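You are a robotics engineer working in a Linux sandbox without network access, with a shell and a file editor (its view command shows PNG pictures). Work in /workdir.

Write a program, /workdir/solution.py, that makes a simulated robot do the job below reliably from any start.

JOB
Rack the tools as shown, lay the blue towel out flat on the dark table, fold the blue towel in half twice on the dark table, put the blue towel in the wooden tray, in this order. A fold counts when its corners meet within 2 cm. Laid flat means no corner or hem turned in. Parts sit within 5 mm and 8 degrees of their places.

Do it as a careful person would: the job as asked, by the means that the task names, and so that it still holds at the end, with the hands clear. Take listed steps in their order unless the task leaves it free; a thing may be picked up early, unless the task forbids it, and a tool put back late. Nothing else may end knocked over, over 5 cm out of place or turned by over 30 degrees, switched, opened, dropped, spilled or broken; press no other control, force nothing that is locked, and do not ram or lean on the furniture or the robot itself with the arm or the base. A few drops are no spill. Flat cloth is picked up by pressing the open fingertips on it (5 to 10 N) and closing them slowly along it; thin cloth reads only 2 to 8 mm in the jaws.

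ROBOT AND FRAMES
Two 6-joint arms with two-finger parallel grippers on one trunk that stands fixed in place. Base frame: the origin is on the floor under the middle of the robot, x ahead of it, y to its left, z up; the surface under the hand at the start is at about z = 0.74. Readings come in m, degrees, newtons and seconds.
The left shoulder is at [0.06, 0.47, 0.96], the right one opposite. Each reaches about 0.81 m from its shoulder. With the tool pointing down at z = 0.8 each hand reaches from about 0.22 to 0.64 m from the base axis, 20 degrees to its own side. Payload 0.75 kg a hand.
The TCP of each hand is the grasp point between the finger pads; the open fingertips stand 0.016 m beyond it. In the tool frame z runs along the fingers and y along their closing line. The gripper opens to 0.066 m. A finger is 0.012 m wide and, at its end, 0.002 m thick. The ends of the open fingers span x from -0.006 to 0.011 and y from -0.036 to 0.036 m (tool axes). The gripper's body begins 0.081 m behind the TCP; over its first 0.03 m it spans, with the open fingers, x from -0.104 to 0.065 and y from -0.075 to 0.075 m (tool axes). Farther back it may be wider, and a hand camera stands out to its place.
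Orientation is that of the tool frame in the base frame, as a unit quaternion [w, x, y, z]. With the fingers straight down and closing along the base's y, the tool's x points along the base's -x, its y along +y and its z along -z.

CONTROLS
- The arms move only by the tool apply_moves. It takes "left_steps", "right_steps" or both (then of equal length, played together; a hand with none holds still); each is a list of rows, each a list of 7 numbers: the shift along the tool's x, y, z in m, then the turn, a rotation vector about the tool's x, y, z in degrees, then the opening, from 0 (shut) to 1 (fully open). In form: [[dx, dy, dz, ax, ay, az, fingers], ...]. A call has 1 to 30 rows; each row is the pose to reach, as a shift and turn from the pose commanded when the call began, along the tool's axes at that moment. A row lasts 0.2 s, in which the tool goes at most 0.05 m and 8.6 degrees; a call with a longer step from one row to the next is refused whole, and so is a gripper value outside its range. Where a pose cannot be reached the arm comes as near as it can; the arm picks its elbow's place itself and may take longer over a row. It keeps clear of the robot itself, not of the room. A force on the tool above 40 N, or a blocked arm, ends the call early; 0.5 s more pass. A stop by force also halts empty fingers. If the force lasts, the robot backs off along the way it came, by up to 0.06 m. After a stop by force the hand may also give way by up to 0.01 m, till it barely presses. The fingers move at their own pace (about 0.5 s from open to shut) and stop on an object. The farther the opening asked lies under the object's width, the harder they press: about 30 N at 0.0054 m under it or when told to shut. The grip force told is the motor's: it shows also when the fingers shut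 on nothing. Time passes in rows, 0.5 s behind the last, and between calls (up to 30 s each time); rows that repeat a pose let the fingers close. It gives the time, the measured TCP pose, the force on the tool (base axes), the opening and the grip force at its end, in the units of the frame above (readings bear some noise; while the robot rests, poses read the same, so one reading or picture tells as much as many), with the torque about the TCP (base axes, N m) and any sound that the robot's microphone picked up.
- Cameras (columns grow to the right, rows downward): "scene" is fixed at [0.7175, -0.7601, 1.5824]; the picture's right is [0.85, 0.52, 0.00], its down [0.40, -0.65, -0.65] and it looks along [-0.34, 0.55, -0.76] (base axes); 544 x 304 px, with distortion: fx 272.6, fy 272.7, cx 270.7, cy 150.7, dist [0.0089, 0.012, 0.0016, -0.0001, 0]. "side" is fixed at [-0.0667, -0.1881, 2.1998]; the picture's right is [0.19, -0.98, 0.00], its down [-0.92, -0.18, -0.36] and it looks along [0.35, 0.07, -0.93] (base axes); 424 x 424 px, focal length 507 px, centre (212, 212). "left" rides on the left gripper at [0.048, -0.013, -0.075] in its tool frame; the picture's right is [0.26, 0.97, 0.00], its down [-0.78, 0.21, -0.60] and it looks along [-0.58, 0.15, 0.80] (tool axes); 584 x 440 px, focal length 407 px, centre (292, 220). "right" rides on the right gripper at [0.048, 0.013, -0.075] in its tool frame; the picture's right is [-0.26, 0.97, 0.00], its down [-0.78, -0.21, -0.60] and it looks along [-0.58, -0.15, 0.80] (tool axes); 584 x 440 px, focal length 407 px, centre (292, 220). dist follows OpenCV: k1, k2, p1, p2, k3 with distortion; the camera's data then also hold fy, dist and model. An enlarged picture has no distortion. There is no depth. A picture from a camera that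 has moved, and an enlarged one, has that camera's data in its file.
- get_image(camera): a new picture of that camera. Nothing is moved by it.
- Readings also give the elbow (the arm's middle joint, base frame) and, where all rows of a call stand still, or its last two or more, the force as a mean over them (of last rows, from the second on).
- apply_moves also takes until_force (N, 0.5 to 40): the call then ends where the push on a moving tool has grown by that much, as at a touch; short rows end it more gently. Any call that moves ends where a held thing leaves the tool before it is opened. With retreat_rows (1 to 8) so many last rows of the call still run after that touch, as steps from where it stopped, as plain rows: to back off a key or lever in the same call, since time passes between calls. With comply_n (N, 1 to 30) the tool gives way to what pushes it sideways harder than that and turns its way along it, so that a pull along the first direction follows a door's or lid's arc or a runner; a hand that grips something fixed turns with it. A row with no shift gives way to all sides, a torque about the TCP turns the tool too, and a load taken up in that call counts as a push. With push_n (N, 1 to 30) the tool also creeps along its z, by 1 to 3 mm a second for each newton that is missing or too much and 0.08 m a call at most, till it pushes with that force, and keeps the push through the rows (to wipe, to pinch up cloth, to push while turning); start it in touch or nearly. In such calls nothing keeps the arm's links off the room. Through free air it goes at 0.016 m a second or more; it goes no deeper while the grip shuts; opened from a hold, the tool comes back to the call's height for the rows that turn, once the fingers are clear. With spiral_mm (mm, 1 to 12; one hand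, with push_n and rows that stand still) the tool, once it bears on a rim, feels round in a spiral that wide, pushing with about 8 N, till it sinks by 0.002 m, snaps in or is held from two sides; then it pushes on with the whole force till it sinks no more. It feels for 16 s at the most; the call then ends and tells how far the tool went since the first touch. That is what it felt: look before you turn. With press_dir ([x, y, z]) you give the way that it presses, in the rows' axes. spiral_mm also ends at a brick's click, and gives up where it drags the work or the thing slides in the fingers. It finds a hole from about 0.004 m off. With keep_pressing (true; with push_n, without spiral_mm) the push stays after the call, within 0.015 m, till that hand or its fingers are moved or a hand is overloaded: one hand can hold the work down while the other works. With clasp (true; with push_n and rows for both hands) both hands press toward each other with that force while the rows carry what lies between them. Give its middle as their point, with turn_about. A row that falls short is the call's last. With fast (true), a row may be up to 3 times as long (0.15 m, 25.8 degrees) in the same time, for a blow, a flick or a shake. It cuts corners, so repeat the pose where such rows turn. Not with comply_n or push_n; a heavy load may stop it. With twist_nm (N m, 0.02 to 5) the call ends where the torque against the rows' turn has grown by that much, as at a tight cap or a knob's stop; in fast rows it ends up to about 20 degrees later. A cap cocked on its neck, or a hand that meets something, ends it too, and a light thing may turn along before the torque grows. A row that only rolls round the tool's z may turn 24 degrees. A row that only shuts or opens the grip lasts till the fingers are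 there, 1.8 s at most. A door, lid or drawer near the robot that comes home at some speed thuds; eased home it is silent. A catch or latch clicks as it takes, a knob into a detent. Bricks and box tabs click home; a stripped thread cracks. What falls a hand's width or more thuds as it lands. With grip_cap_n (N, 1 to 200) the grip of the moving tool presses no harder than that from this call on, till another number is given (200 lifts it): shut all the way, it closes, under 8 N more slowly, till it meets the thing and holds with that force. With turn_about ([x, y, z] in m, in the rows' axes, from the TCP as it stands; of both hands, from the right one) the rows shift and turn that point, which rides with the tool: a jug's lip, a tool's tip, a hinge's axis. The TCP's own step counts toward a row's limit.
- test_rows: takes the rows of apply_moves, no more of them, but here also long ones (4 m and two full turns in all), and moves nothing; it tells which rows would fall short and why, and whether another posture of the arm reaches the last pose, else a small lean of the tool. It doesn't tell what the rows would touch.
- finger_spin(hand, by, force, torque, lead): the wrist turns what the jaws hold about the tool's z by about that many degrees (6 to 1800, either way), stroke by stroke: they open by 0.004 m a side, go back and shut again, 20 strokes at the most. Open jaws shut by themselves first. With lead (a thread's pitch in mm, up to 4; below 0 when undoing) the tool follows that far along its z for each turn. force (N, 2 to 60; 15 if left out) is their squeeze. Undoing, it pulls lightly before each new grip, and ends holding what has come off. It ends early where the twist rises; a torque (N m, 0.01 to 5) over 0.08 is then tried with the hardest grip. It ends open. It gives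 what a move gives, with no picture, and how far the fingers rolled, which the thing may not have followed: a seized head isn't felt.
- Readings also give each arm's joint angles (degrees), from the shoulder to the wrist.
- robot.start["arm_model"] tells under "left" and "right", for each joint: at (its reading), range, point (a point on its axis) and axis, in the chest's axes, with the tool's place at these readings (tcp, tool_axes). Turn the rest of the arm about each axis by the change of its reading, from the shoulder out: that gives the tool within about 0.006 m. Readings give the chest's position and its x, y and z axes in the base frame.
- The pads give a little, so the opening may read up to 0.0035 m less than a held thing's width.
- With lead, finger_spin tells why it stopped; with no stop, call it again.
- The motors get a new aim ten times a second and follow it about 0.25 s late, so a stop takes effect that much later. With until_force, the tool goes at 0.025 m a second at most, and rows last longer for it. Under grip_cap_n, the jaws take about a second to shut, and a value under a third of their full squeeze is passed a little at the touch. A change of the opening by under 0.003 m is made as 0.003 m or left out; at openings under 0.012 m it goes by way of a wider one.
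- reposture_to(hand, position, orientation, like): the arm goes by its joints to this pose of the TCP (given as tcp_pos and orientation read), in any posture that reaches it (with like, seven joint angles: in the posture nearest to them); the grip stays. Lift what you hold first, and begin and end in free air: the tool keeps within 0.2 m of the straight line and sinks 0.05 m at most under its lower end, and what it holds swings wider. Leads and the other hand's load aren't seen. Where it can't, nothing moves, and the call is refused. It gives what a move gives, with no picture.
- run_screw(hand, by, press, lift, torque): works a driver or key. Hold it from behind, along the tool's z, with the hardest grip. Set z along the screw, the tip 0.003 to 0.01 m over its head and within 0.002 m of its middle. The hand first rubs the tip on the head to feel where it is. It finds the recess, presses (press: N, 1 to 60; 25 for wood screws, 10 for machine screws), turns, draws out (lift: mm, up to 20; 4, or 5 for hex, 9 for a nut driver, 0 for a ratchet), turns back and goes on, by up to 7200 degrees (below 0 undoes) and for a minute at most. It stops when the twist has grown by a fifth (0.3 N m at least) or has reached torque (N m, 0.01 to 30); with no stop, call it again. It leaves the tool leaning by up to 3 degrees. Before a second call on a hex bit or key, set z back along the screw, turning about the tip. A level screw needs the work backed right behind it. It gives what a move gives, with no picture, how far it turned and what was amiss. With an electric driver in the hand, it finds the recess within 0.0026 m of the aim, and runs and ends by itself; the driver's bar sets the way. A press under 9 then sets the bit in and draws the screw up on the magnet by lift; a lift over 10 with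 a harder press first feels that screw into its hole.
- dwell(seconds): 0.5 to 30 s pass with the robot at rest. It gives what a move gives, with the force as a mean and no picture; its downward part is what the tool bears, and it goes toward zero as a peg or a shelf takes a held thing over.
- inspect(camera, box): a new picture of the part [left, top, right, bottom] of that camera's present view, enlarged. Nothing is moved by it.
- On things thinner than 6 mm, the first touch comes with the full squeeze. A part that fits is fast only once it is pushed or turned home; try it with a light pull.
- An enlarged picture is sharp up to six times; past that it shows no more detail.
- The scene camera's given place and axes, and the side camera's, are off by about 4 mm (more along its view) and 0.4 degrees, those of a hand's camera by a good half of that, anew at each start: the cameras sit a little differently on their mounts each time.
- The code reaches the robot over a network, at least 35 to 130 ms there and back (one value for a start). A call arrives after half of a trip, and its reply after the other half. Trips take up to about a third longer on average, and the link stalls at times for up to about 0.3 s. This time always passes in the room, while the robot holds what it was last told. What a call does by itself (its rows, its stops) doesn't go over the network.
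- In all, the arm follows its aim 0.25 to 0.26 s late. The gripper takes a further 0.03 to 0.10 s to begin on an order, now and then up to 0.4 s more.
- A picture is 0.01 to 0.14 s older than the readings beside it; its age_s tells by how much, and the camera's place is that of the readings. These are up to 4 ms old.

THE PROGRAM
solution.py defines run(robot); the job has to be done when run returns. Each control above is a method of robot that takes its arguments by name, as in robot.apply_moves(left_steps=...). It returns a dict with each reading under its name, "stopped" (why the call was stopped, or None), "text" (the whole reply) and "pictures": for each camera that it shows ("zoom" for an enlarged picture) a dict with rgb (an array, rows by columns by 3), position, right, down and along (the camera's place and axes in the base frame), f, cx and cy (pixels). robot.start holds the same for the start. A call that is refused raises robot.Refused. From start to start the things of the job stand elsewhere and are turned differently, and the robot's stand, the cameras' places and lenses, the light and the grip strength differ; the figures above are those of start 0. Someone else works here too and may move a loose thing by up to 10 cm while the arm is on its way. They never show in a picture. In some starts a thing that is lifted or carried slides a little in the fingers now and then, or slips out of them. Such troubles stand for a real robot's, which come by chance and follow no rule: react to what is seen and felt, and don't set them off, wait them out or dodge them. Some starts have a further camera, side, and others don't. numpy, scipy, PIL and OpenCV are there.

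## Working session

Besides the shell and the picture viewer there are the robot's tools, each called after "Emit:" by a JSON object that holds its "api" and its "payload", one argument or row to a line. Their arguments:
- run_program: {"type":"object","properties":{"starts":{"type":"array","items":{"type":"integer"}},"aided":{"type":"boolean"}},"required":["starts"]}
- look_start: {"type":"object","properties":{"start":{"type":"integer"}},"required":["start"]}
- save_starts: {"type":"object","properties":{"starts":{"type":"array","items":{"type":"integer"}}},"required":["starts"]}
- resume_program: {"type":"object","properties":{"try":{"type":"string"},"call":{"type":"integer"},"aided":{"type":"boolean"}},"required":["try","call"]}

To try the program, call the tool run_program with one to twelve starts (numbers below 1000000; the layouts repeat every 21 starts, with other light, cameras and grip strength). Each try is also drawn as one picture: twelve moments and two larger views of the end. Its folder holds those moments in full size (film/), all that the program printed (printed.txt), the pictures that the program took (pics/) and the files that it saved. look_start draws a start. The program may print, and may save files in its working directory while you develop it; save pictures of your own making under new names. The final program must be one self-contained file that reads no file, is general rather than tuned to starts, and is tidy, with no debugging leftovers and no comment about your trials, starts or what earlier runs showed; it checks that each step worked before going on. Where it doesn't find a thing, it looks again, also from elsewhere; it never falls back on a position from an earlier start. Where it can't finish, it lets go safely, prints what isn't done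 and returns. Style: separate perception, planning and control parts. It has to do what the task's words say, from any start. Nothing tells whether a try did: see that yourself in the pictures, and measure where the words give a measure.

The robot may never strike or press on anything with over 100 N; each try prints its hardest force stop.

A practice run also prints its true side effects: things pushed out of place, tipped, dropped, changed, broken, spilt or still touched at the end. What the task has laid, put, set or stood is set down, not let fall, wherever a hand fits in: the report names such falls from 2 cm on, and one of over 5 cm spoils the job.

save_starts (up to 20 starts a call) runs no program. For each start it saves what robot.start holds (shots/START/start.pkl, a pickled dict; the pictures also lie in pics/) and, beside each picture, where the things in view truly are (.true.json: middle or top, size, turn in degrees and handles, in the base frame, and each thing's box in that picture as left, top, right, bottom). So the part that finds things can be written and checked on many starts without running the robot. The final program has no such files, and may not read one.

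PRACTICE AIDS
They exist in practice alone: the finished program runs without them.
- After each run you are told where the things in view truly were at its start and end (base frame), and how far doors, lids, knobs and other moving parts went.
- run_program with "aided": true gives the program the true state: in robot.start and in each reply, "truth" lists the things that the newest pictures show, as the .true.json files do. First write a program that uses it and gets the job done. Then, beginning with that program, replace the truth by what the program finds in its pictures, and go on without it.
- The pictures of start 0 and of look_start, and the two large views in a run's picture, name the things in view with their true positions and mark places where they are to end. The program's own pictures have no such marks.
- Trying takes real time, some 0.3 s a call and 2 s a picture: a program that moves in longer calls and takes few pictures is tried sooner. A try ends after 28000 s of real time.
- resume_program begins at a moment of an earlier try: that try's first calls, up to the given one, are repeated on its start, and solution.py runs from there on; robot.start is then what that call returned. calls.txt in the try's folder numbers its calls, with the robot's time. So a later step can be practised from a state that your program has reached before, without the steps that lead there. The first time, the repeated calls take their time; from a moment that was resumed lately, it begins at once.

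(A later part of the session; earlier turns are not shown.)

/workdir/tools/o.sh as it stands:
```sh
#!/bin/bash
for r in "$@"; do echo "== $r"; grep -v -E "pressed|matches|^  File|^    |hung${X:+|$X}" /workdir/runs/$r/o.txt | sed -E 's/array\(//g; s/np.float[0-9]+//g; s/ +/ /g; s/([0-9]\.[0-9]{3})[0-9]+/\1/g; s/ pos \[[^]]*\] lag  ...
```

```bash
cd /workdir; cat src/r_towel.py
```

```text
# ======================================================================================
# Control: the towel
# ======================================================================================

TOWEL_SEARCH = np.array([(0.62, -0.35), (0.42, -0.10), (0.40, -0.45), (0.62, 0.0), (0.42, 0.25), (0.65, -0.60)])
TOWEL_STEPS = ("lay the towel flat", "fold it in half", "fold it in half again", "put it in the tray")
STAGE_HEIGHTS = CLOTH_Z + np.array([0.0, 0.0, 0.001, 0.003, 0.009])  # of the towel's outline after so many of the steps


class TowelWork:
    """Spreads, folds and puts away the towel."""

    def __init__(self, body, things):
        self.body, self.arms, self.planners, self.room = body, body.arms, body.planners, body.room
        self.things = things
        self.place = TOWEL_SEARCH[0]
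        self.done = 0  # of its steps
        self.inner = {}
        self.misses = []

    def holds(self, hand):
        return self.arms[hand].grip == 0 and self.arms[hand].width > 0.001

    def park(self, *hands):
        goals = {}
        for hand in hands:
            model, place = self.body.models[hand], np.array([0.36, SIDE[hand] * 0.34, 1.06])
            goals[hand] = model.inverse(Pose(place, attitude(model.heading(place), 10.0)))
        self.body.travel({hand: goal for hand, goal in goals.items() if np.abs(goal - self.arms[hand].command).max() > 1.0})

    def view_from_above(self, hand, place, distance, avoid=()):
        spot = at_height(place, TABLE_Z)
        goal = self.planners[hand].viewpoint(spot, distance, 10.0, avoid=avoid)
        if goal is None:
            return None
        self.body.travel({hand: goal}, hold=2, grips={hand: MAX_OPENING})
        return self.body.look(hand)

    def view_of_place(self, target, views):
        """A view from above by the nearer hand, but rather by one that has taken few of these views."""
        hand = min(HANDS, key=lambda h: length(target - self.body.models[h].shoulder[:2]) + 0.1 * sum(v.model.hand == h for v in views))
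        if length(self.arms[OTHER[hand]].pose.p[:2] - target) < 0.25:
            self.park(OTHER[hand])
        return self.view_from_above(hand, target, 0.40, [view.pose.p for view in views])

    def views_round(self, place):
        """Views of the table either side of this place, by both hands at once; else one view by the nearer hand."""
        goals = {}
        for hand in HANDS:
            spot = at_height(place + [-0.02, 0.11 * SIDE[hand]], TABLE_Z)
            if length((spot - self.body.models[hand].shoulder)[:2]) < 0.68:
                goal = self.planners[hand].viewpoint(spot, 0.45, 14.0, -20.0 * SIDE[hand], other=goals.get(OTHER[hand], False))
                goals.update({} if goal is None else {hand: goal})
        if len(goals) < 2:
            return list(filter(None, [self.view_of_place(place, [])]))
        self.body.travel(goals, hold=2, grips=dict.fromkeys(goals, MAX_OPENING))
        return [self.body.look(hand) for hand in goals]

    def note_place(self, views):
        towel = TowelMap(views)
        if towel.found:
            self.place = towel.centre

    def map_towel(self, z=CLOTH_Z):
        """Look at the towel from above till its whole outline is seen; if it is not at its last place, search the table."""
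        for place in [self.place, *TOWEL_SEARCH]:
            towel = TowelMap(self.views_round(place), z)
            if towel.found:
                break
        else:
            raise Trouble("the towel is not found")
        while len(towel.views) < 5:
            unseen = towel.unseen_rim()
            if len(unseen) < 10 and len(towel.views) >= 2:
                break
            target = towel.centre if len(unseen) < 10 else (towel.centre + unseen[np.argmax(length(unseen - towel.centre))]) / 2
            view = self.view_of_place(target, towel.views)
            better = view and TowelMap(towel.views + [view], z)
            if not (better and better.found):
                break
            towel = better
        self.place = towel.centre
        note('MAP', len(towel.views), 'share %.3f misfit %.4f un %.2f' % (towel.share(), towel.misfit(towel.rectangle().size), towel.unevenness()), towel.rectangle().size, [round(c.flaw, 1) for c in towel.corners()], corners_now(self, False))  #DEV
        return towel

    def work_fingers(self, hands, openings, force, inward, **how):
        """Take the pressing fingers through these openings while the hands go so far toward their inner fingers."""
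        first = self.arms[next(iter(hands))].grip
        t = (openings - first) / (openings[-1] - first + 1e-9)
        quiver = np.outer(np.arange(len(t)) % 2, np.eye(6)[5]) * 0.6 * (inward == 0)
        rows = {hand: resampled(self.arms[hand].model.straight(self.arms[hand].command, self.aim_inward(hand, inward)), t) + quiver for hand in hands}
        self.body.play(rows, dict.fromkeys(hands, openings), **self.body.pushing(hands, force), **how)

    def inward(self, hand):
        return self.inner[hand] * unit(self.arms[hand].aim.R[:2, 1])

    def aim_inward(self, hand, distance):
        return Pose(self.arms[hand].aim.p + at_height(distance * self.inward(hand), 0.0), self.arms[hand].aim.R)

    def touch_down(self, targets, force, **how):
        """From just above the targets, press the fingertips on the cloth."""
        for height in (0.012, 0.002):
            self.body.steer({hand: raised(t, height) for hand, t in targets.items()})
        self.body.press(targets, force, 4, **how)

    def close_on_cloth(self, targets, force, anchored):
        """From just above the targets: press the open fingertips on the cloth and close them slowly along it."""
        self.touch_down(targets, force)
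        for hand in targets: show(self.body, hand, 'pressed %s' % (self.arms[hand].pose.p - targets[hand].p))  #DEV
        self.work_fingers(targets, np.append(np.linspace(PINCH_OPENING, 0.0, 9)[1:], [0.0] * 3), force, anchored * PINCH_OPENING / 2, grip_cap_n=CLOTH_SQUEEZE)
        self.tighten(targets)
        note('pinched', *['%s %.1f/%.0f' % (h, self.arms[h].width * 1e3, self.arms[h].squeeze) for h in targets])  #DEV

    def tighten(self, hands):
        """Shut again the fingers that have stopped on the cloth with too little squeeze."""
        for cap in (0.8 * CLOTH_SQUEEZE, CLOTH_SQUEEZE):
            weak = [hand for hand in hands if self.holds(hand) and self.arms[hand].squeeze < 0.5 * CLOTH_SQUEEZE]
            if weak:
                self.body.set_grips(dict.fromkeys(weak, 0.0), grip_cap_n=cap)

    def hover(self, pinches, opening=PINCH_OPENING):
        """Bring the open hands over their pinches; returns the tool poses on the cloth."""
        if pinches is None:
            note('no pinch plan')  #DEV
            raise Slip
        targets = {hand: self.body.models[hand].forward(pinch.posture) for hand, pinch in pinches.items()}
        self.inner.update({hand: pinch.inner for hand, pinch in pinches.items()})
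        close = len(targets) == 2 and length(targets["left"].p - targets["right"].p) < 0.2
        for back, aside, height in [(0.02, 0.08, 0.09)] * bool(close) + [(0.0, 0.0, 0.06)]:
            self.body.travel({hand: self.body.models[hand].inverse(Pose(t.p + [-back, aside * SIDE[hand], height], t.R)) for hand, t in targets.items()},
                             hold=1, grips=dict.fromkeys(pinches, opening), gap=0.02)
        return targets

    def pinch(self, targets, anchored=False, firmness=1.0):
        """Pinch the cloth below the hands; a hand that gets none of it tries again, with more weight on one finger."""
        self.body.settle({hand: raised(t, 0.028) for hand, t in targets.items()})
        for force, lean in ((8.0, 0.0), (10.0, 1.0), (10.0, -1.0)):
            self.close_on_cloth({hand: Pose(t.p, t.R @ turn(0, lean)) for hand, t in targets.items()}, firmness * force, anchored)
            for hand in targets: self.body.look(hand)  #DEV
            targets = {hand: t for hand, t in targets.items() if not self.holds(hand)}
            if not targets:
                return
            self.open_on_cloth(targets, anchored * PINCH_OPENING / 2)
            self.body.lift(targets, 0.04)
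        self.misses += [t.p[:2] for t in targets.values()]
        raise Slip

    def plan(self, places, **how):
        busy = any(self.holds(hand) or self.arms[hand].fingertip[2] < TABLE_Z + 0.03 for hand in HANDS if hand not in places)
        return plan_pinches(self.planners, places, other=None if busy else False, **how)

    def pinch_tip(self, hand, tip, later_turn=0.0):
        self.pinch(self.hover(self.plan({hand: (tip.place + TIP_DEPTH * tip.inward, tip.inward, 0.0, later_turn)})))

    def lower(self, hands, height, shift=np.zeros(2), floor=CLOTH_Z):
        """Bring the fingertips down to this height over the floor."""
        self.body.settle({hand: tool_at(at_height(self.arms[hand].fingertip[:2] + shift, floor + height), self.arms[hand].pose.R) for hand in hands})

    def open_on_cloth(self, hands, outward):
        """Opened while they press and go so far outward, the fingers pull their pleat smooth again."""
        self.work_fingers(hands, np.append(np.linspace(0.012, PINCH_OPENING, 7), PINCH_OPENING), 5.0, -outward, grip_cap_n=NO_CAP)

    def let_go(self, hands):
        """Open the fingers and draw them up."""
        self.body.set_grips(dict.fromkeys(hands, 0.025), grip_cap_n=NO_CAP)
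        self.body.lift(hands, 0.09)

    def yaws(self, turned=0.0):
        return {hand: yaw_of(arm.aim.R) + turned for hand, arm in self.arms.items()}

    def carry(self, yaws, apart, stations, speed=0.15, hold=0, upright=False):
        """Lead the hands, so far apart from right to left, through these places of their middle and heights without a stop."""
        paths = {hand: self.arms[hand].command[None] for hand in yaws}
        for middle, height in stations:
            starts = {hand: path[-1] for hand, path in paths.items()}
            places = {hand: at_height(np.add(middle, SIDE[hand] * apart / 2), CLOTH_Z + height) for hand in yaws}
            leg = carrying_paths(self.planners, starts, plan_holds(self.planners, places, yaws, starts, upright))
            paths = {hand: np.concatenate([path, leg[hand][1:]]) for hand, path in paths.items()}
        self.body.follow(paths, speed, hold)
        if not all(self.holds(hand) for hand in yaws):
            note('LOST')  #DEV
            raise Slip

    def holding(self):
        return [hand for hand in HANDS if self.holds(hand)]

    def grips(self):
        """The middle between the fingertips that hold the cloth, and the way from the right one to the left."""
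        tips = np.array([self.arms[hand].fingertip[:2] for hand in self.holding()])
        return tips.mean(0), tips[0] - tips[-1]

    def hoist(self, drop, longest=0.0, turned=None, upright=False):
        """Lift the cloth till it hangs free, and draw it taut between the hands, to this span at the most."""
        yaws, (middle, apart) = {hand: self.yaws()[hand] for hand in self.holding()}, self.grips()
        for height, speed in ((0.05, 0.1), (drop + 0.09, 0.18)):
            self.carry(yaws, apart, [(middle, height)], speed, upright=upright)
        span, gain = length(apart), np.inf
        while span < longest - 0.008 and gain > 0.016:
            self.carry(yaws, unit(apart) * min(span + 0.03, longest), [(middle, drop + 0.09)], hold=1)
            gain = length(self.grips()[1]) - span
            span += gain
            note('stretch', span, gain, longest)  #DEV
        turned = wrap(90.0 - bearing(apart)) if turned is None else turned
        return Hang({hand: yaw + turned for hand, yaw in yaws.items()}, span * direction(bearing(apart) + turned), drop, upright)

    def bring(self, hang, *stations, speed=0.12, hold=0, upright=False):
        self.carry(hang.yaws, hang.apart, stations, speed, hold, upright or hang.upright)

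    def sway(self, hang, middle):
        """Swing the cloth to and fro, so that what lies on top of it falls down."""
        self.bring(hang, (middle, hang.drop + 0.09), speed=0.15)
        swing = 0.035 * np.append(np.tile([1.0, 0.0, -1.0, 0.0], 3), [0.0] * 3)
        aims = {hand: self.arms[hand].aim for hand in hang.yaws}
        self.body.play({hand: self.body.models[hand].inverse(Pose(aim.p + np.outer(swing, [1.0, 0.0, 0.0]), aim.R)) for hand, aim in aims.items()})

    def lay_forward(self, hang, end, back=0.0):
        """Let the cloth down before the table, so much farther back, and draw it over the edge till the hands are at the end."""
        start, height = np.array([BEFORE_TABLE - back, end[1]]), min(hang.drop - 0.05, end[0] - BEFORE_TABLE - 0.11)
        self.bring(hang, (start + 2.0 * back * AHEAD, hang.drop + 0.08), speed=0.15, hold=3)
        note('hung', corners_now(self))  #DEV
        if back:
            self.bring(hang, (start, hang.drop + 0.03), hold=1)
        self.bring(hang, (start, height), (end - (height + 0.025) * AHEAD, height))
        self.bring(hang, (end - 0.02 * AHEAD, 0.025), speed=0.10, upright=True)
        self.lower(hang.yaws, 0.007, 0.02 * AHEAD)
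        note('down', corners_now(self), [(self.arms[h].fingertip[:2] * 1e3).round() for h in hang.yaws])  #DEV
        self.let_go(hang.yaws)

    def pin(self, corners, onward):
        """Press the fingertips on the cloth inside these far corners, from where the hands can go on by that shift."""
        places = {hand: (corner - [0.02, 0.035 * SIDE[hand]], LEFTWARD, 0.0, 0.0, 45.0, False, onward) for hand, corner in corners.items()}
        targets = self.hover(self.plan(places), 0.02)
        self.body.settle({hand: raised(t, 0.028) for hand, t in targets.items()})
        self.touch_down(targets, 6.0, keep_pressing=True)

    def drag(self, corners, centre):
        """Slide the pinned far corners to where they belong, and lift the hands."""
        aside = np.clip(centre[1] - (corners["left"][1] + corners["right"][1]) / 2, -0.03, 0.03)
        shifts = {hand: (np.clip(centre[0] + TOWEL_SHORT / 2 - corners[hand][0], 0.02, 0.14), aside + 0.004 * SIDE[hand]) for hand in HANDS}
        self.body.shift({hand: shifted(arm.aim, shifts[hand]) for hand, arm in self.arms.items()}, 0.05, 1, push_n=6.0)
        note('pulled', shifts, corners_now(self))  #DEV
        self.body.lift(HANDS, 0.09)

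    def pull_in(self, towel, centre):
        """Drag the towel that hangs over the table's edge onto the table."""
        corners = {hand: towel.outer_corner([1.0, SIDE[hand]]) for hand in HANDS}
        self.pin(corners, (centre[0] + TOWEL_SHORT / 2 - min(corner[0] for corner in corners.values())) * AHEAD)
        self.drag(corners, centre)

    def lay_backward(self, hang, centre):
        """Draw the cloth down toward the robot till the held hem hangs over the table's edge, and drag it back by its far corners.

        One hand at a time changes over, so that the towel cannot slide off.
        """
        start, free = plan_run(self.planners, self.room, centre[1]), hang.drop + 0.018
< truncated lines 256-285 >
...                 for height in (max(arm.fingertip[2] - CLOTH_Z, 0.40), 0.04):
                        self.carry({hand: self.yaws()[hand]}, np.zeros(2), [(centre + [0.03, 0.05 * SIDE[hand]], height)])
            if arm.grip == 0:
                self.let_go([hand])

    def pick_heap(self, towel):
        """Pinch an outer tip of the heap with the right hand, a true corner if one shows."""
        rim = towel.outline[::6]
        share, inward, _ = towel.around(rim)
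        places = rim + TIP_DEPTH * inward
        cost = 12.0 * share + sum(2.0 * (length(places - miss) < 0.04) for miss in self.misses)
        cost -= sum(1.5 * (length(rim - corner.place) < 0.008) for corner in towel.corners() if corner.flaw < 1.0)
        found = self.plan({"right": (places, inward, cost)})
        if found is None:
            raise Trouble("the towel is out of reach")
        self.park("left")
        self.pinch(self.hover(found))

    def hang_and_draw(self, tip, way):
        """Let the towel hang from the right hand, then draw it over the table's edge so that its lowest tip trails."""
        arm, none = self.arms["right"], np.zeros(2)
        shoulder, here = arm.model.shoulder[:2], arm.fingertip[:2]
        entry = tip - way * (tip[0] - BEFORE_TABLE) / way[0]
        self.carry({"right": self.yaws()["right"]}, none, [(shoulder + unit(here - shoulder) * min(length(here - shoulder), 0.58), 0.458)], 0.2)
        for station in ((entry, 0.448), (entry, 0.298), (tip + 0.06 * way, 0.298), (tip + 0.38 * way, 0.033)):
            self.carry({"right": bearing(way) + 90.0 * np.sign(self.inner["right"])}, none, [station], 0.18)
        self.lower(["right"], 0.006, 0.015 * way)

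    def trailing_corner(self, target, way):
        """The far end of the towel that the right hand has drawn out, as the left hand's camera shows it."""
        views = []
        for _ in range(3):
            views.append(self.view_from_above("left", target, 0.30, [v.pose.p for v in views]))
            if views[-1] is None:
                break
            towel = TowelMap(views)
            if not towel.found:
                target = target + 0.08 * way
                continue
            target = towel.outline[np.argmax(length(towel.outline - self.arms["right"].fingertip[:2]))]
            tip = towel.tip_near(target, 0.02)
            if tip is not None:
                return towel.corner(tip)
        raise Slip

    def hold_two_points(self, towel):
        """Draw the towel out by tip after tip till it trails by its diagonal, and take the far end with the left hand."""
        tip, way = plan_lane(self.planners, self.room)
        self.pick_heap(towel)
        for least in (0.36, 0.35, 0.30, 0.28):
            self.hang_and_draw(tip, way)
            corner = self.trailing_corner(tip + 0.03 * way, way)
            reach = length(corner.place - self.arms["right"].fingertip[:2])
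            note('tip', corner, reach, corners(self.body.robot))  #DEV
            if reach > least:
                self.pinch_tip("left", corner, wrap(-90.0 - bearing(way)))
                return
            self.let_go(["right"])
            self.park("left")
            self.pinch_tip("right", corner)
        raise Slip

    def lay_doubled(self, towel, centre):
        """Lay the towel from the ends of a diagonal, so that its other corners lie open."""
        self.hold_two_points(towel)
        hang = self.hoist(0.21, TOWEL_DIAGONAL - 2 * TIP_DEPTH - PINCH_OPENING + 0.015)
        self.sway(hang, centre - 0.06 * AHEAD)
        self.lay_forward(hang, centre + 0.10 * AHEAD, 0.01)

    def lay_by_hem(self, towel, centre):
        """Take the best open long edge by its ends, and lay the towel down from it.

        Returns False if no such edge is within reach.
        """
        hems = [hem for hem in towel.hems_from_corners() + towel.hems_on_outline() if hem.length > 0.25]
        note('hems', [(h.length, [(e.place, e.flaw) for e in h.ends]) for h in hems])  #DEV
        for hem in sorted(hems, key=lambda h: sum(0.02 * max(end.flaw, 1.0) + 0.01 * end.place[0] for end in h.ends) - min(h.length, TOWEL_LONG - 0.015)):
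            ends = dict(zip(HANDS, sorted(hem.ends, key=lambda end: -end.place[1])))
            apart = ends["left"].place - ends["right"].place
            turned = wrap(90.0 - bearing(apart))
            found = self.plan({hand: (*grip_at(end), 0.0, turned, 15.0 if end.flaw < ROUGH else 60.0) for hand, end in ends.items()}, anchored=True)
            if found is None:
                continue
            self.pinch(self.hover(found), anchored=True)
            drop = np.hypot(TOWEL_SHORT - HEM_INSET - PINCH_OPENING / 2, max(TOWEL_LONG - hem.length - 0.03, 0.0))
            hang = self.hoist(drop, length(self.grips()[1]) + max(TOWEL_LONG - length(apart), 0.0))
            self.lay_backward(hang, centre)
            return True
        return False

    def spread(self, towel, centre):
        """Work the towel till it lies flat, and return its map."""
        best, stalls, pulls, allowed = 0.0, 0, 0, 1.0
        for _ in range(30):
            if towel.unevenness() < allowed:
                return towel
            share = towel.share()
            allowed += 0.05 * (share > 0.94)
            pulls = pulls + 1 if share > 0.32 and towel.outline[:, 0].min() < TABLE_FRONT + 0.003 and not pulls else 0
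            with suppress(Slip, Trouble):
                if pulls:
                    self.pull_in(towel, centre)
                else:
                    best, stalls = max(best, share), 0 if share > min(best + 0.03, 0.92) else stalls + 1
                    if not (share > 0.27 and stalls < 2 and self.lay_by_hem(towel, centre)):
                        best, stalls = 0.0, 0
                        self.lay_doubled(towel, centre)
            self.set_down(centre)
            self.place = centre
            towel = self.map_towel()
        raise Trouble("the towel does not come to lie flat")

    def fold_sheet(self, towel, fold):
        """Lift the flat towel by the ends of its middle stripe, and lay it with its halves on each other."""
        box = towel.rectangle()
        along, way = box.axes[0] * np.sign(box.axes[0][1]), box.axes[1]
        places = {hand: towel.middle_line(box.centre + SIDE[hand] * (box.size[0] / 2 - 0.025) * along, way) for hand in HANDS}
        targets = self.hover(self.plan({hand: (place, way) for hand, place in places.items()}, slack=0.0))
        bias = towel.middle_from_stripe(way) - TOP_SHORTER[0] * np.sign(way[0])
        for hand, target in targets.items():
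            step = way_to_stripe([self.body.look(hand)], (target.p + target.R @ FINGERTIP)[:2], way)
            note('stripe', hand, step, bias)  #DEV
            if step is not None:
                targets[hand] = Pose(target.p + at_height((step + bias) * way, 0.0), target.R)
        self.pinch(targets)
        self.place = fold - TOWEL_SHORT / 4 * AHEAD
        self.lay_forward(self.hoist((TOWEL_SHORT - PINCH_OPENING) / 2), fold - PINCH_OPENING / 2 * AHEAD)

    def fold_strip(self, towel, fold):
        """Lift the strip by both ends of its middle line, and lay it with its halves on each other.

        Only a pinch at the closed side gets both layers. It raises a ridge across the strip, which the other hand then takes.
        """
        box = towel.rectangle()
        way, outward = box.axes[0], box.axes[1] * np.sign(box.axes[1][0])
        inside = [towel.middle_line(box.centre + side * (box.size[1] / 2 - 0.03) * outward, way) for side in (1.0, -1.0)]
        closed, opened = towel.edge_from(inside[0], outward), towel.edge_from(inside[1], -outward)
        draw = VAR['draw'] * outward
        far, found = plan_ridge(self.planners, closed - VAR['inset'] * outward + draw, opened + OPEN_INSET * outward + draw)
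        targets, near = self.hover(found), OTHER[far]
        note('edge', far, closed, opened, [round(np.degrees(np.arccos(-t.R[2, 2]))) for t in targets.values()], [round(yaw_of(t.R)) for t in targets.values()])  #DEV
        targets = {hand: shifted(target, TOP_SHORTER[1] * SIDE[far] * across(outward), 0.002) for hand, target in targets.items()}
        self.body.settle({hand: raised(target, 0.028) for hand, target in targets.items()})
        self.touch_down({near: targets[near]}, 6.0)
        surface = Pose(at_height(targets[near].p, self.arms[near].pose.p[2]), targets[near].R)
        note('surface', (surface.p - targets[near].p)[2])  #DEV
        self.body.lift([near], 0.02)
        self.body.settle({near: shifted(targets[near], -draw - 0.012 * outward, 0.028)})
        self.pinch({far: shifted(targets[far], -draw)}, firmness=VAR['firm'])
        note('gathered', corners(self.body.robot), spread_of(self.body.robot))  #DEV
        for k in np.arange(VAR.get('steps', 0)):  #DEV
            self.body.steer({far: shifted(targets[far], draw * (k / VAR['steps'] - 1), VAR['tent'])}, 0.04)  #DEV
            self.body.look(near);note('drawn', k, self.arms[far].width, corners(self.body.robot), spread_of(self.body.robot))  #DEV
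        self.body.steer({far: raised(targets[far], VAR['tent'])}, 0.04)
        self.body.steer({near: raised(surface, 0.02)})
        self.body.look(near)  #DEV
        note('tent', corners(self.body.robot), spread_of(self.body.robot))  #DEV
        self.body.steer({near: raised(surface, VAR['over'])})
        miss(self.body, near, raised(surface, VAR["over"]));self.body.look(near)  #DEV
        self.body.set_grips({near: 0.0}, 6, grip_cap_n=CLOTH_SQUEEZE)
        self.body.look(near)  #DEV
        note('gathered', self.arms[near].width, self.arms[near].squeeze, self.grips(), corners(self.body.robot), spread_of(self.body.robot))  #DEV
        if len(self.holding()) < 2:
            raise Slip
        self.place = fold - TOWEL_LONG / 4 * AHEAD
        self.lay_forward(self.hoist((TOWEL_LONG - PINCH_OPENING) / 2, upright=True), fold - PINCH_OPENING / 2 * AHEAD)

    def take_packet(self, towel):
        """Pinch the middle of the second fold. Returns the way out through it.

        The inner finger holds all layers down, and the outer one stays low beside them to push them all up into a pleat.
        """
        box, arm = towel.rectangle(), self.arms["right"]
        outward = box.axes[0] * np.sign(box.axes[0][0])
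        edge = towel.edge_from(towel.middle_line(box.centre + (box.size[0] / 2 - 0.03) * outward, across(outward)), outward)
        self.park("left")
        level = self.hover(plan_scoop(self.planners["right"], edge - VAR['bite'] * outward, outward), PACKET_OPENING)["right"]
        gaps, inner = np.append(np.linspace(PACKET_OPENING, 0.0, 16), [0.0] * 3), self.inner["right"]
        poses = scooping(raised(level, 0.004), inner, outward, gaps)
        first = Pose(poses.p[0], poses.R[0])
        self.body.settle({"right": raised(first, 0.028)})
        self.touch_down({"right": first}, 8.0)
        miss(self.body, 'right', first, 'edge %s' % edge);self.body.look("right")  #DEV
        rows = arm.model.inverse(Pose(poses.p + arm.aim.p - first.p, arm.aim.R @ first.R.T @ poses.R))
        for part in VAR.get('parts', []):  #DEV
            self.body.play({"right": rows[part]}, {"right": gaps[part]}, **self.body.pushing(["right"], 8.0), grip_cap_n=CLOTH_SQUEEZE);self.body.look('right');self.body.look('left')  #DEV
            miss(self.body, 'right', Pose(poses.p[part][-1], poses.R[part][-1]), arm.width);rows = arm.model.inverse(Pose(poses.p + arm.aim.p - poses.p[part][-1], arm.aim.R @ poses.R[part][-1].T @ poses.R))  #DEV
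        if 'parts' in VAR: rows, gaps = rows[part.stop - 1:], gaps[part.stop - 1:]  #DEV
        self.body.play({"right": rows[1:]}, {"right": gaps[1:]}, **self.body.pushing(["right"], 8.0), grip_cap_n=CLOTH_SQUEEZE)
        self.tighten(["right"])
        self.body.look("right");miss(self.body, 'right', Pose(poses.p[-1], poses.R[-1]))  #DEV
        note('scooped', arm.width, arm.squeeze, corners(self.body.robot), spread_of(self.body.robot))  #DEV
        if arm.width < PACKET_THICKNESS:
            self.open_on_cloth(["right"], PINCH_OPENING / 2)
            raise Slip
        return outward

    def find_tray(self):
        """The inside of the tray, from a new look at it."""
        if not self.things.sight_again("tray"):
            raise Trouble("the tray is not found")
        pose = self.things.poses["tray"]
        note('tray', told(self.body, 'tray', pose))  #DEV
        return Rectangle(pose.p[:2], pose.R[:2, :2].T, TRAY_INSIDE)

    def into_tray(self, towel):
        """Take the folded towel by its fold and draw it over the rim into the tray."""
        tray = self.find_tray()
        outward, way = self.take_packet(towel), -tray.axes[0] * np.sign(tray.axes[0][1])
        self.place = tray.centre
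        hang = self.hoist(TOWEL_LONG / 2 - 0.01, turned=wrap(bearing(way) - bearing(outward)), upright=True)
        stations = [(tray.centre + along * way, height) for along, height in VAR.get('tray', TRAY_PATH)]
        self.bring(hang, stations[0], speed=0.15, hold=4)
        note('tray', self.arms['right'].width, corners_now(self), spread_of(self.body.robot))  #DEV
        self.bring(hang, *stations[1:], speed=0.10)
        self.lower(["right"], 0.008, 0.008 * way, TABLE_Z + 0.008)
        note('tray', corners_now(self), spread_of(self.body.robot))  #DEV
        self.let_go(["right"])

    def confirmed(self, tried, towel, leeway):
        """How many of the steps the map shows to hold, after so many were tried."""
        if tried == 4 and towel.is_folded(2, leeway + 0.003) and towel.lies_in(self.find_tray()):
            return 4
        if tried >= 3 and towel.is_folded(2, leeway) and abs(towel.rectangle().axes[0] @ AHEAD) > 0.8:
            return 3
        return 2 if tried >= 2 and towel.is_folded(1, leeway) else 0

    def fold_and_store(self):
        """Do the steps in their order. If a map shows that one has gone wrong, the towel is spread anew."""
        centre, tried, leeway = plan_spot(self.planners, self.room), 0, VAR.get('leeway', 0.0)
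        for _ in range(40):
            towel = self.map_towel(STAGE_HEIGHTS[tried])
            self.done = self.confirmed(tried, towel, leeway)
            note('STAGE', tried, self.done, towel.rectangle().size, spread_of(self.body.robot))  #DEV
            if self.done == len(TOWEL_STEPS):
                return
            if self.done == 0:
                leeway += 0.0007 * (tried > 0)
                towel, self.done = self.spread(towel, centre), 1
                note('FLAT')  #DEV
            tried = self.done + 1
            with suppress(Slip, Trouble):
                if tried == 2:
                    self.fold_sheet(towel, np.array([FIRST_FOLD_X, centre[1]]))
                elif tried == 3:
                    self.fold_strip(towel, plan_packet(self.planners, self.room))
                else:
                    self.into_tray(towel)
            self.set_down(centre)
        raise Trouble("the folds do not come out true")
```

```bash
cd /workdir; sed -n 254,290p src/r_towel.py; cat src/h_towel_plan.py
```

```text
        """
        start, free = plan_run(self.planners, self.room, centre[1]), hang.drop + 0.018
        end = TABLE_FRONT - (0.015 if start > 0.515 else 0.035)
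        self.bring(hang, ((start, centre[1]), free + 0.03), speed=0.15, hold=4)
        note('hung', start, corners_now(self))  #DEV
        run = ((start - 0.03, free + 0.008), (start - 0.11, free - 0.028), (start - 0.16, free - 0.065), (end + 0.02, 0.035), (end, 0.02))
        self.bring(hang, *[((x, centre[1]), height) for x, height in run])
        note('edge', corners_now(self), [(self.arms[h].fingertip * 1e3).round() for h in hang.yaws])  #DEV
        corners = {}
        for hand in HANDS:
            self.let_go([hand])
            view = self.view_from_above(hand, np.array([end + free - 0.03, centre[1] + SIDE[hand] * 0.15]), 0.30)
            towel = view and TowelMap([view])
            if not (towel and towel.found and towel.outline[:, 0].max() > TABLE_FRONT + 0.12):
                raise Slip
            corners[hand] = towel.outer_corner([1.0, SIDE[hand]])
            note('far', hand, corners[hand], corners_now(self, False))  #DEV
            self.pin({hand: corners[hand]}, (centre[0] + TOWEL_SHORT / 2 - end - free) * AHEAD)
        self.drag(corners, centre)

    def set_down(self, centre):
        """Put on the table whatever the hands still hold, and open them."""
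        idle = [hand for hand in HANDS if not self.holds(hand)]
        for hand in idle:
            if self.arms[hand].grip == 0 or self.arms[hand].fingertip[2] < TABLE_Z + 0.03:
                self.let_go([hand])
        for hand in sorted(HANDS, key=lambda hand: -self.arms[hand].fingertip[0]):
            arm = self.arms[hand]
            if self.holding() == [hand] and (arm.fingertip[2] > TABLE_Z + 0.08 or arm.fingertip[0] < TABLE_FRONT + 0.03):
                self.park(OTHER[hand])
                with suppress(Slip, Trouble):
                    for height in (max(arm.fingertip[2] - CLOTH_Z, 0.40), 0.04):
                        self.carry({hand: self.yaws()[hand]}, np.zeros(2), [(centre + [0.03, 0.05 * SIDE[hand]], height)])
            if arm.grip == 0:
                self.let_go([hand])

    def pick_heap(self, towel):
# ======================================================================================
# Planning: where and how to work the towel
# ======================================================================================

PINCH_OPENING = 0.056
PACKET_OPENING, PACKET_DEPTH, PACKET_STEP = 0.060, 0.046, 0.002
PACKET_THICKNESS = 0.007  # the least that the jaws read with all layers of the folded towel in them
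FIRST_FOLD_X = 0.445
# The way of the hand that lays the folded towel in the tray: how far beyond the tray's middle, and how high.
TRAY_PATH = ((-0.25, 0.21), (-0.20, 0.165), (-0.12, 0.09), (-0.05, 0.05), (0.075, 0.028))
CLOTH_SQUEEZE = 15.0
TIP_DEPTH = 0.040  # from a tip of the cloth to the middle of a pinch that closes toward it
SIDE_INSET, HEM_INSET = 0.022, 0.036  # from the short and the long edge to the middle of a pinch at a true corner
FINGER_HALF_WIDTH = 0.005
FOLD_INSET, OPEN_INSET = 0.008, 0.018  # from the strip's closed and its open edge to the pinches that make the second fold
RIDGE_DRAW = 0.010  # so far the pinch at the closed edge is drawn outward, which raises the ridge at the open one
TOP_SHORTER = (0.0035, 0.002)  # each fold lies so far from the middle, toward the half that comes to lie on top
TILT_CREEP = 0.00012  # for each degree of tilt, pressed fingers end so much farther out
BEFORE_TABLE = TABLE_FRONT - 0.04  # cloth that hangs here is wiped straight by the table's edge as it is drawn on
AHEAD, LEFTWARD = np.eye(2)

# A posture on the cloth, and the side (along the tool's y) of the inner finger.
Pinch = namedtuple("Pinch", "posture inner cost")
# The yaws of the hands that hold the cloth, the way from the right one to the left, how far the cloth hangs down,
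# and whether the two tips of each hand are to stay level.
Hang = namedtuple("Hang", "yaws apart drop upright")


def beyond_reach(planner, places, reach):
    return np.maximum(length(places - planner.model.shoulder[:2]) - reach, 0.0)


def plan_lane(planners, room):
    """A free strip along which the right hand can draw out the towel: where its tip is to end, and the direction."""
    x, y, angle = options(np.arange(0.33, 0.44, 0.01), np.arange(-0.12, 0.20, 0.01), np.arange(-60.0, -19.0, 5.0))
    tip, way = np.stack([x, y], -1), direction(angle)
    entry = tip - way * ((x - BEFORE_TABLE) / way[:, 0])[:, None]
    strip = entry[:, None] + np.linspace(0.0, 1.0, 14)[:, None] * (tip + 0.39 * way - entry)[:, None]
    cost = np.maximum(0.10 - room.distance(at_height(strip, TABLE_Z), ["base plate"]), 0.0).max(-1)
    cost += 2.0 * (beyond_reach(planners["right"], entry, 0.70) + beyond_reach(planners["right"], strip[:, -1], 0.66)
                   + beyond_reach(planners["left"], tip + 0.06 * way, 0.58))
    best = np.argmin(cost + 0.01 * np.abs(angle + 45.0) / 20 + 0.05 * length(tip - [0.36, 0.04]))
    return tip[best], way[best]


def plan_spot(planners, room):
    """Middle of the place for the flat towel, whose long edges run along the table's front edge."""
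    centre = np.stack(options(np.arange(0.405, 0.426, 0.005), np.arange(-0.20, 0.16, 0.005)), -1)
    half = np.array([TOWEL_SHORT, TOWEL_LONG]) / 2
    cost = 2.0 * room.crowding(centre - 0.02 * AHEAD, half + 0.02 * AHEAD, 0.04) + 0.4 * room.crowding(centre, half, 0.10)
    for hand in HANDS:
        hold = centre + (half - 0.025) * [1.0, SIDE[hand]]
        cost += (beyond_reach(planners[hand], hold, 0.56) / 0.15) ** 2 + 0.5 * room.crowding(hold, 0.0, 0.10, over=0.85)
    return centre[np.argmin(cost + 0.2 * length(centre - [0.42, -0.02]) + 25.0 * np.maximum(0.415 - centre[:, 0], 0.0))]


def plan_run(planners, room, y):
    """How far out the hanging towel may touch down, to be drawn toward the robot from there."""
    x = np.arange(0.50, 0.605, 0.01)
    middle = np.stack([x, 0 * x + y], -1)
    cost = np.maximum.accumulate(room.crowding(middle, (0.01, TOWEL_LONG / 2), 0.04))
    cost += sum(3.0 * beyond_reach(planners[hand], middle + SIDE[hand] * 0.16 * LEFTWARD, 0.65) for hand in HANDS)
    return x[np.argmin(cost - x)]


def ridge_choices(planner, place, along, slack):
    """Postures for a pinch that raises a ridge about along this way, with the lower corners of the fingers at the place."""
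    flip, off, tilt = options((0.0, 180.0), np.unique(np.linspace(-slack, slack, 5)), np.arange(-45.0, 46.0, 3.0))
    yaw = bearing(along) + flip + off
    poses = tool_at(at_height(place - TILT_CREEP * tilt[:, None] * direction(yaw), CLOTH_Z), attitude(yaw, tilt))
    poses = Pose(poses.p - poses.R[..., 0] * FINGER_HALF_WIDTH * np.clip(tilt / 4, -1.0, 1.0)[:, None], poses.R)
    ranking = planner.ranked(poses, (tilt / 30) ** 2 + np.abs(off) / 8, gap=0.006, most=100, opening=PINCH_OPENING, touch_table=True, other=False)
    return [Pinch(choice.posture, 1.0, choice.cost) for choice in ranking]


def plan_ridge(planners, far_place, near_place):
    """Which hand is to pinch at the far place, and a Pinch for each hand (or None)."""
    along = unit(far_place - near_place)
    plans = [(far, choose_together(planners, {far: ridge_choices(planners[far], far_place, along, 0.0),
                                              OTHER[far]: ridge_choices(planners[OTHER[far]], near_place, along, 24.0)}, 0.024)) for far in HANDS]
    return min(plans, key=lambda plan: sum(pinch.cost for pinch in plan[1].values()) if plan[1] else np.inf)


def pinch_choices(planner, places, inward, cost=0.0, later_turn=0.0, slack=25.0, anchored=False, onward=0.0, z=CLOTH_Z, **how):
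    """Postures for a pinch at one of the places that closes about along the inward way, the best first.

    The fingers start either side of the place and meet there; if anchored, they meet where the inner one starts.
    The hand has to be able to go on by the onward shift.
    """
    places, inward = np.atleast_2d(places), np.atleast_2d(inward)
    index, flip, off, tilt = options(np.arange(len(places)), (-90.0, 90.0), np.unique(np.linspace(-slack, slack, 11)), np.arange(-24.0, 43.0, 6.0))
    closing = bearing(inward)[index] + off
    follow = direction(closing) * anchored * PINCH_OPENING / 2 + onward
    creep = direction(closing + flip) * TILT_CREEP * tilt[:, None]
    poses = tool_at(at_height(places[index] - creep, z), attitude(closing + flip, tilt))
    roll = wrap(closing + flip - planner.model.heading(places[index]))
    cost = (np.broadcast_to(cost, len(places))[index] + np.abs(off) / 20 + np.abs(tilt) / 30 + np.abs(roll) / 200
            + np.maximum(np.maximum(np.abs(roll), np.abs(roll + later_turn)) - 110.0, 0.0) / 20)
    fine = planner.usable(Pose(poses.p + at_height(follow, 0.0), poses.R))[1] > 0
    fine &= places[index, 0] - np.abs(direction(closing)[:, 0]) * PINCH_OPENING / 2 > TABLE_FRONT + 0.008
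    return [Pinch(choice.posture, -np.sign(flip[choice.index]), choice.cost)
            for choice in planner.ranked(poses, np.where(fine, cost, np.inf), gap=0.006, most=40, opening=PINCH_OPENING, touch_table=True, **how)]


def grip_at(corner):
    """Place and inward way of a pinch at this end of a long edge. It closes along the short edge, so that this hangs straight."""
    short_edge = across(corner.long_edge) * np.sign(across(corner.long_edge) @ corner.inward)
    return corner.place + SIDE_INSET * corner.long_edge + HEM_INSET * short_edge, short_edge


def plan_pinches(planners, places, **how):
    """A Pinch for each hand at its (places, inward ways[, cost, later turn]), or None."""
    return choose_together(planners, {hand: pinch_choices(planners[hand], *place, **how) for hand, place in places.items()})


def scooping(level, inner, outward, gaps):
    """From a level pose with the jaws open: poses for these gaps that keep the inner fingertip in place and the outer one lower by a step."""
    lean = np.degrees(np.arcsin(PACKET_STEP / np.maximum(gaps, 0.020)))
    axes = turn(2, bearing(outward)) @ turn(1, lean) @ turn(2, -bearing(outward)) @ level.R
    pin = level.p + level.R @ (FINGERTIP + [0.0, inner * gaps[0] / 2, 0.0])
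    return Pose(pin - axes @ FINGERTIP - axes[..., 1] * inner * np.maximum(gaps, 0.010)[:, None] / 2, axes)


def plan_scoop(planner, pin, outward):
    """A level Pinch with the inner finger at the pin, from which the hand can go on to scoop; None if there is none."""
    for pinch in pinch_choices(planner, pin + PACKET_OPENING / 2 * outward, -outward, slack=0.0, other=False):
        poses = scooping(planner.model.forward(pinch.posture), pinch.inner, outward, np.linspace(PACKET_OPENING, 0.020, 5))
        if planner.usable(poses)[1].min() > 3.0:
            return {planner.arm.hand: pinch}
    return None


def hold_choices(planner, place, yaw, like, slack, upright, roll):
    """Postures with the fingertips at the place, at about this yaw and much like the posture given.

    If upright, both tips are level. The wrist rolls no farther than so much, since a full turn would twist the cloth.
    """
    axes = planner.model.forward(like).R
    pointing = turn(2, upright * (yaw - yaw_of(axes))) @ axes[:, 2]
    off, toward, angle = options(np.linspace(-slack, slack, 7), (0.0, 180.0) if upright else np.arange(-80.0, 81.0, 20.0), np.arange(0.0, 100.0, 6.0))
    poses = tool_at(place, tipped(yaw + off, toward + (yaw + off if upright else planner.model.heading(place)), angle))
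    cost = np.abs(off) / 15 + angle / 40 + length(poses.R[:, :, 2] - pointing) * 2.0
    cost[np.abs(planner.model.inverse(poses)[:, 5] - like[5]) > roll] = np.inf
    return planner.ranked(poses, cost, gap=0.005, most=60, touch_table=True, other=False)


def plan_holds(planners, places, yaws, like, upright=False):
    """Postures in which the hands hold the cloth at these places, much like the postures given."""
    for gap, *how in ((0.024, 10.0, upright, 220.0), (0.016, 10.0, False, 220.0), (0.012, 60.0, False, 220.0), (0.012, 60.0, False, 360.0)):
        found = choose_together(planners, {hand: hold_choices(planners[hand], places[hand], yaw, like[hand], *how) for hand, yaw in yaws.items()}, gap)
        if found is not None:
            return {hand: choice.posture for hand, choice in found.items()}
    note("no hold", places, yaws)  #DEV
    raise Trouble("the arms cannot hold the towel there")


def carrying_paths(planners, starts, goals, splits=2):
    """Paths for the hands that hold the cloth. The distance between two hands changes evenly, and the arms keep apart."""
    models = {hand: planners[hand].model for hand in goals}
    paths = {hand: models[hand].glide(starts[hand], goal) for hand, goal in goals.items()}
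    if len(goals) == 1:
        return paths
    t, half = np.linspace(0.0, 1.0, PATH_POINTS)[:, None], PATH_POINTS // 2
    tools = {hand: models[hand].forward(paths[hand]) for hand in HANDS}
    left, right = (tools[hand].p + tools[hand].R @ FINGERTIP for hand in HANDS)
    span = unit(left - right) * ((1 - t) * length(left[0] - right[0]) + t * length(left[-1] - right[-1]))
    tips = {hand: (left + right + SIDE[hand] * span) / 2 for hand in HANDS}
    paths = {hand: models[hand].glide(starts[hand], goals[hand], tips[hand] - tools[hand].R @ FINGERTIP) for hand in HANDS}
    gaps = planners["left"].gap_to_other(paths["left"], paths["right"])
    if not splits or gaps.min() > min(gaps[0], gaps[-1], 0.014) - 0.002:
        return paths
    halfway = plan_holds(planners, {hand: tips[hand][half] for hand in HANDS}, {hand: yaw_of(tools[hand].R[half]) for hand in HANDS},
                         {hand: paths[hand][half] for hand in HANDS})
    first, second = (carrying_paths(planners, *ends, splits - 1) for ends in ((starts, halfway), (halfway, goals)))
    return {hand: np.concatenate([first[hand], second[hand][1:]])[::2] for hand in HANDS}


def plan_packet(planners, room):
    """Where the middle of the second fold is to lie, for the right hand to take the folded towel from there."""
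    fold = np.stack(options([0.485], np.arange(-0.10, 0.06, 0.005)), -1)
    cost = room.crowding(fold - 0.13 * AHEAD, (0.13, 0.075), 0.04)
    return fold[np.argmin(cost + (beyond_reach(planners["right"], fold, 0.57) / 0.10) ** 2 + 0.5 * np.abs(fold[:, 1]))]
```

Emit:
{"api": "resume_program", "payload": {
  "try": "054_start98",
  "call": 53,
  "aided": true
}}

```text
start 98: the program ran to its end; ended at 150 s after 37 calls; force stops 0; side effects: none; picture: runs/055_start98/film.png
truly, at the start (base frame, m): tool stand middle [0.61, 0.401, 0.766], turned 94.0 degrees; small shaker middle [0.394, 0.551, 0.789], turned 128.0 degrees; copper jigger middle [0.361, 0.415, 0.776], turned -30.0 degrees; walnut muddler middle [0.629, 0.554, 0.816], turned -174.0 degrees; short bar spoon middle [0.285, 0.377, 0.757], turned -90.0 degrees; strainer top middle [0.457, 0.412, 0.764], turned -64.0 degrees; shaker cap middle [0.456, 0.268, 0.751], turned 134.0 degrees; blue towel middle [0.626, -0.236, 0.76], its own corners [[0.63, -0.317, 0.744], [0.729, -0.297, 0.741], [0.647, -0.232, 0.798], [0.505, -0.258, 0.741]], 23% lying open; dark table top [0.63, 0.1, 0.74], turned -90.0 degrees; wooden tray top [0.372, -0.237, 0.746], turned -88.0 degrees; wooden tray middle [0.372, -0.237, 0.755], turned -88.0 degrees; spoon rest middle [0.285, 0.382, 0.748], turned -90.0 degrees
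truly, at the end (base frame, m): tool stand middle [0.61, 0.401, 0.766], turned 94.0 degrees; small shaker middle [0.394, 0.551, 0.789], turned 128.0 degrees; copper jigger middle [0.361, 0.415, 0.776], turned -30.0 degrees; walnut muddler middle [0.629, 0.554, 0.816], turned -174.0 degrees; short bar spoon middle [0.285, 0.377, 0.757], turned -90.0 degrees; strainer top middle [0.457, 0.412, 0.764], turned -64.0 degrees; shaker cap middle [0.505, 0.522, 0.751], turned 135.0 degrees; blue towel middle [0.38, -0.189, 0.759], its own corners [[0.278, -0.107, 0.771], [0.506, -0.066, 0.742], [0.324, -0.132, 0.747], [0.279, -0.229, 0.773]], 38% lying open; dark table top [0.63, 0.1, 0.74], turned -90.0 degrees; wooden tray top [0.372, -0.237, 0.746], turned -88.0 degrees; wooden tray middle [0.372, -0.237, 0.755], turned -88.0 degrees; spoon rest middle [0.285, 0.382, 0.748], turned -90.0 degrees
wall 114 cpu 1
```

```bash
cd /workdir; W=260 tools/o.sh 055_start98; cat runs/055_start98/calls.txt | tail -40 | cut -c1-120
```

```text
== 055_start98
[0 97s] tray est-true [0. 0. 0.] tilt .0/0
[4 104s] [30 36] [-90 90]
~ R 2.3/9 [14 116s] first w 2.3/9 tip [-18. -1. 6.] [293 158] [532 271] [376 -16] [485 -119 746] open .56 D01 264 D23 150 D03 337 D12 327 max 393
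[16 118s] up w 1.9/17 tip [-41. -5. 25.] [289 168] [534 265] [362 -13 743] [482 -117 746] open .57 D01 264 D23 159 D03 344 D12 327 max 386
[18 120s] open w 31.9/0 tip [-43. -6. 24.] [289 168] [534 265] [362 -13 743] [482 -116 746] open .58 D01 264 D23 158 D03 343 D12 327 max 385
[20 122s] down w 31.9/0 tip [-38. 0. 17.] [289 168] [534 265] [362 -13 743] [482 -116 746] open .58 D01 264 D23 158 D03 343 D12 327 max 385
[22 125s] face w 1.9/17 tip [-37. 2. 17.] [289 168] [534 265] [362 -13 744] [482 -116 746] open .57 D01 264 D23 158 D03 343 D12 327 max 385
[29 138s] tray .001 [385 3] [489 112] [375 -39] [316 12 811] open .22 D01 151 D23 105 D03 99 D12 189 max 212
[32 143s] tray [279 -107 771] [506 -66] [324 -133 747] [286 -224 779] open .37 D01 233 D23 104 D03 117 D12 194 max 274
[37 150s] TRAY [.270 .165] [278 -107 771] [506 -66] [324 -132 747] [279 -229 773] open .38 D01 233 D23 110 D03 122 D12 194 max 281
51 95.8 s apply_moves
52 96.6 s reposture_to
53 97.3 s reposture_to
54 98.2 s reposture_to
55 99.0 s reposture_to
56 102.7 s apply_moves
57 104.3 s apply_moves
58 105.3 s apply_moves
59 106.4 s apply_moves
60 107.4 s apply_moves
61 108.3 s apply_moves
62 109.7 s apply_moves
63 110.6 s apply_moves
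64 111.6 s apply_moves
65 112.9 s apply_moves
66 116.1 s apply_moves
67 116.1 s get_image
68 118.5 s apply_moves
69 118.7 s get_image
70 120.2 s apply_moves
71 120.3 s get_image
72 121.8 s apply_moves
73 121.9 s get_image
74 124.7 s apply_moves
75 124.7 s get_image
76 126.7 s apply_moves
77 127.5 s reposture_to
78 130.4 s apply_moves
79 131.4 s apply_moves
80 133.6 s apply_moves
81 137.7 s apply_moves
82 137.8 s get_image
83 142.4 s apply_moves
84 143.3 s apply_moves
85 143.4 s get_image
86 144.3 s apply_moves
87 146.3 s apply_moves
88 147.1 s reposture_to
89 149.6 s apply_moves
90 149.7 s get_image
```

```bash
cd /workdir; wc -l runs/054_start98/calls.txt; sed -n 138,215p runs/054_start98/calls.txt | cut -c1-100 | paste - - - ; W=200 tools/o.sh 054_start98 | head -40
```

```text
224 runs/054_start98/calls.txt
138 223.1 s get_image	139 223.2 s get_image	140 225.8 s apply_moves
141 231.4 s apply_moves	142 231.4 s get_image	143 232.3 s reposture_to
144 234.5 s apply_moves	145 234.5 s get_image	146 236.4 s apply_moves
147 236.4 s get_image	148 237.3 s reposture_to	149 242.7 s apply_moves
150 242.8 s get_image	151 242.8 s get_image	152 245.6 s apply_moves
153 250.9 s apply_moves	154 251.0 s get_image	155 257.1 s apply_moves
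156 258.6 s apply_moves	157 260.2 s apply_moves	158 261.3 s apply_moves
159 262.5 s apply_moves	160 263.4 s apply_moves	161 264.8 s apply_moves
162 265.7 s apply_moves	163 267.7 s apply_moves	164 269.2 s apply_moves
165 270.4 s apply_moves	166 271.3 s apply_moves	167 272.7 s apply_moves
168 276.0 s apply_moves	169 276.1 s get_image	170 278.5 s apply_moves
171 280.4 s apply_moves	172 280.4 s get_image	173 281.4 s apply_moves
174 281.5 s get_image	175 284.7 s apply_moves	176 284.7 s get_image
177 285.7 s apply_moves	178 287.9 s apply_moves	179 292.6 s apply_moves
180 292.7 s get_image	181 295.8 s apply_moves	182 298.2 s apply_moves
183 299.3 s apply_moves	184 299.4 s get_image	185 300.3 s apply_moves
186 302.3 s apply_moves	187 303.1 s reposture_to	188 303.9 s reposture_to
189 308.1 s apply_moves	190 311.3 s apply_moves	191 311.3 s get_image
192 311.4 s get_image	193 314.0 s apply_moves	194 318.8 s apply_moves
195 318.8 s get_image	196 324.4 s apply_moves	197 324.5 s get_image
198 327.5 s apply_moves	199 328.7 s apply_moves	200 329.8 s apply_moves
201 330.8 s apply_moves	202 332.1 s apply_moves	203 332.2 s get_image
204 334.0 s apply_moves	205 334.0 s get_image	206 334.1 s get_image
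207 335.8 s apply_moves	208 335.9 s get_image	209 336.0 s get_image
210 339.1 s apply_moves	211 339.1 s get_image	212 340.5 s apply_moves
213 342.8 s apply_moves	214 347.1 s apply_moves	215 347.2 s get_image
== 054_start98
[12 251s] MAP 3 share .499 misfit .009 un 11.13 [.384 .143] [.4 .3 .9] [293 272 743] [299 270] [299 -103] [302 -98 752] open .54
[15 260s] edge L [.426 .083] [.286 .082 ] [0 33] [1 1]
[19 265s] surface -.001
~ L 4.9/10 [27 276s] gathered [308 257 743] [312 255] [315 -95] [318 -89 752] open .47 D01 5 D23 12 D03 346 D12 350 max 352
[30 280s] tent [313 241 743] [319 239] [329 -73] [333 -67 752] open .45 D01 7 D23 12 D03 309 D12 312 max 314
[31 281s] miss [-.8 1.2 -.1] [-.1 -0. -.2] F [-2. -9. 2.] 
[34 285s] gathered .006 14.2 [.398 .086] [.109 .002] [309 229 743] [314 227] [326 -65] [329 -59 752] open .43 D01 6 D23 13 D03 289 D12 292 max 294
[42 299s] down [306 -92 745] [307 -83 743] [306 -86] [310 -88] open .24 [[449. 54.] [449. -55.]]
[53 319s] MAP 3 share .255 misfit .010 un 16.55 [.201 .141] [.3 .3 .4 .9 4.0] [306 -92 745] [308 -85 743] [307 -88] [310 -89] open .27
[53 319s] PACKET [.201 .141] D01 8 D23 3 D03 6 D12 3 max 8
[55 324s] again tray 1.01
[55 324s] tray est-true [-8.2 -.5 0. ] tilt .0/0
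[60 332s] miss [2.1 2.7 -.3] [.8 -.4 -.6] F [-5. -4. 6.] edge [.484 -.004]
[64 334s] miss [7.7 4.9 -.3] [1.6 -1.2 -1.1] F [6. 6. 8.] .035
[65 336s] ! {'stopped': 'stopped in row 4 R hand: the held thing L the tool; the commanded pose is now the measured one'}
[67 336s] miss [8.2 3.2 .1] [1.5 -1.3 -.6] F [2. 2. 2.] .019
[69 339s] miss [14.8 5.4 -.4] [2.5 -2.1 -1.3] F [-1. -2. 9.] 
[69 339s] scooped .012 14.9 [329 -96 746] [320 -83 743] [318 -86] [322 -87] open .25 D01 16 D23 4 D03 12 D12 4 max 16
[73 347s] tray .011 [343 -4 774] [352 -6] [461 36] [357 -9 758] open .15 D01 34 D23 115 D03 22 D12 117 max 129
[76 353s] tray [318 -167 749] [320 -98 775] [503 -95 746] [320 -150 747] open .35 D01 74 D23 191 D03 17 D12 185 max 199
[82 360s] MAP 2 share .315 misfit .095 un 15.21 [.229 .219] [1.4 .4 1.5 2.1] [318 -167 749] [320 -98 775] [503 -95 746] [320 -150 747] open .36
[82 360s] TRAY [.229 .219] D01 74 D23 191 D03 17 D12 185 max 199
```

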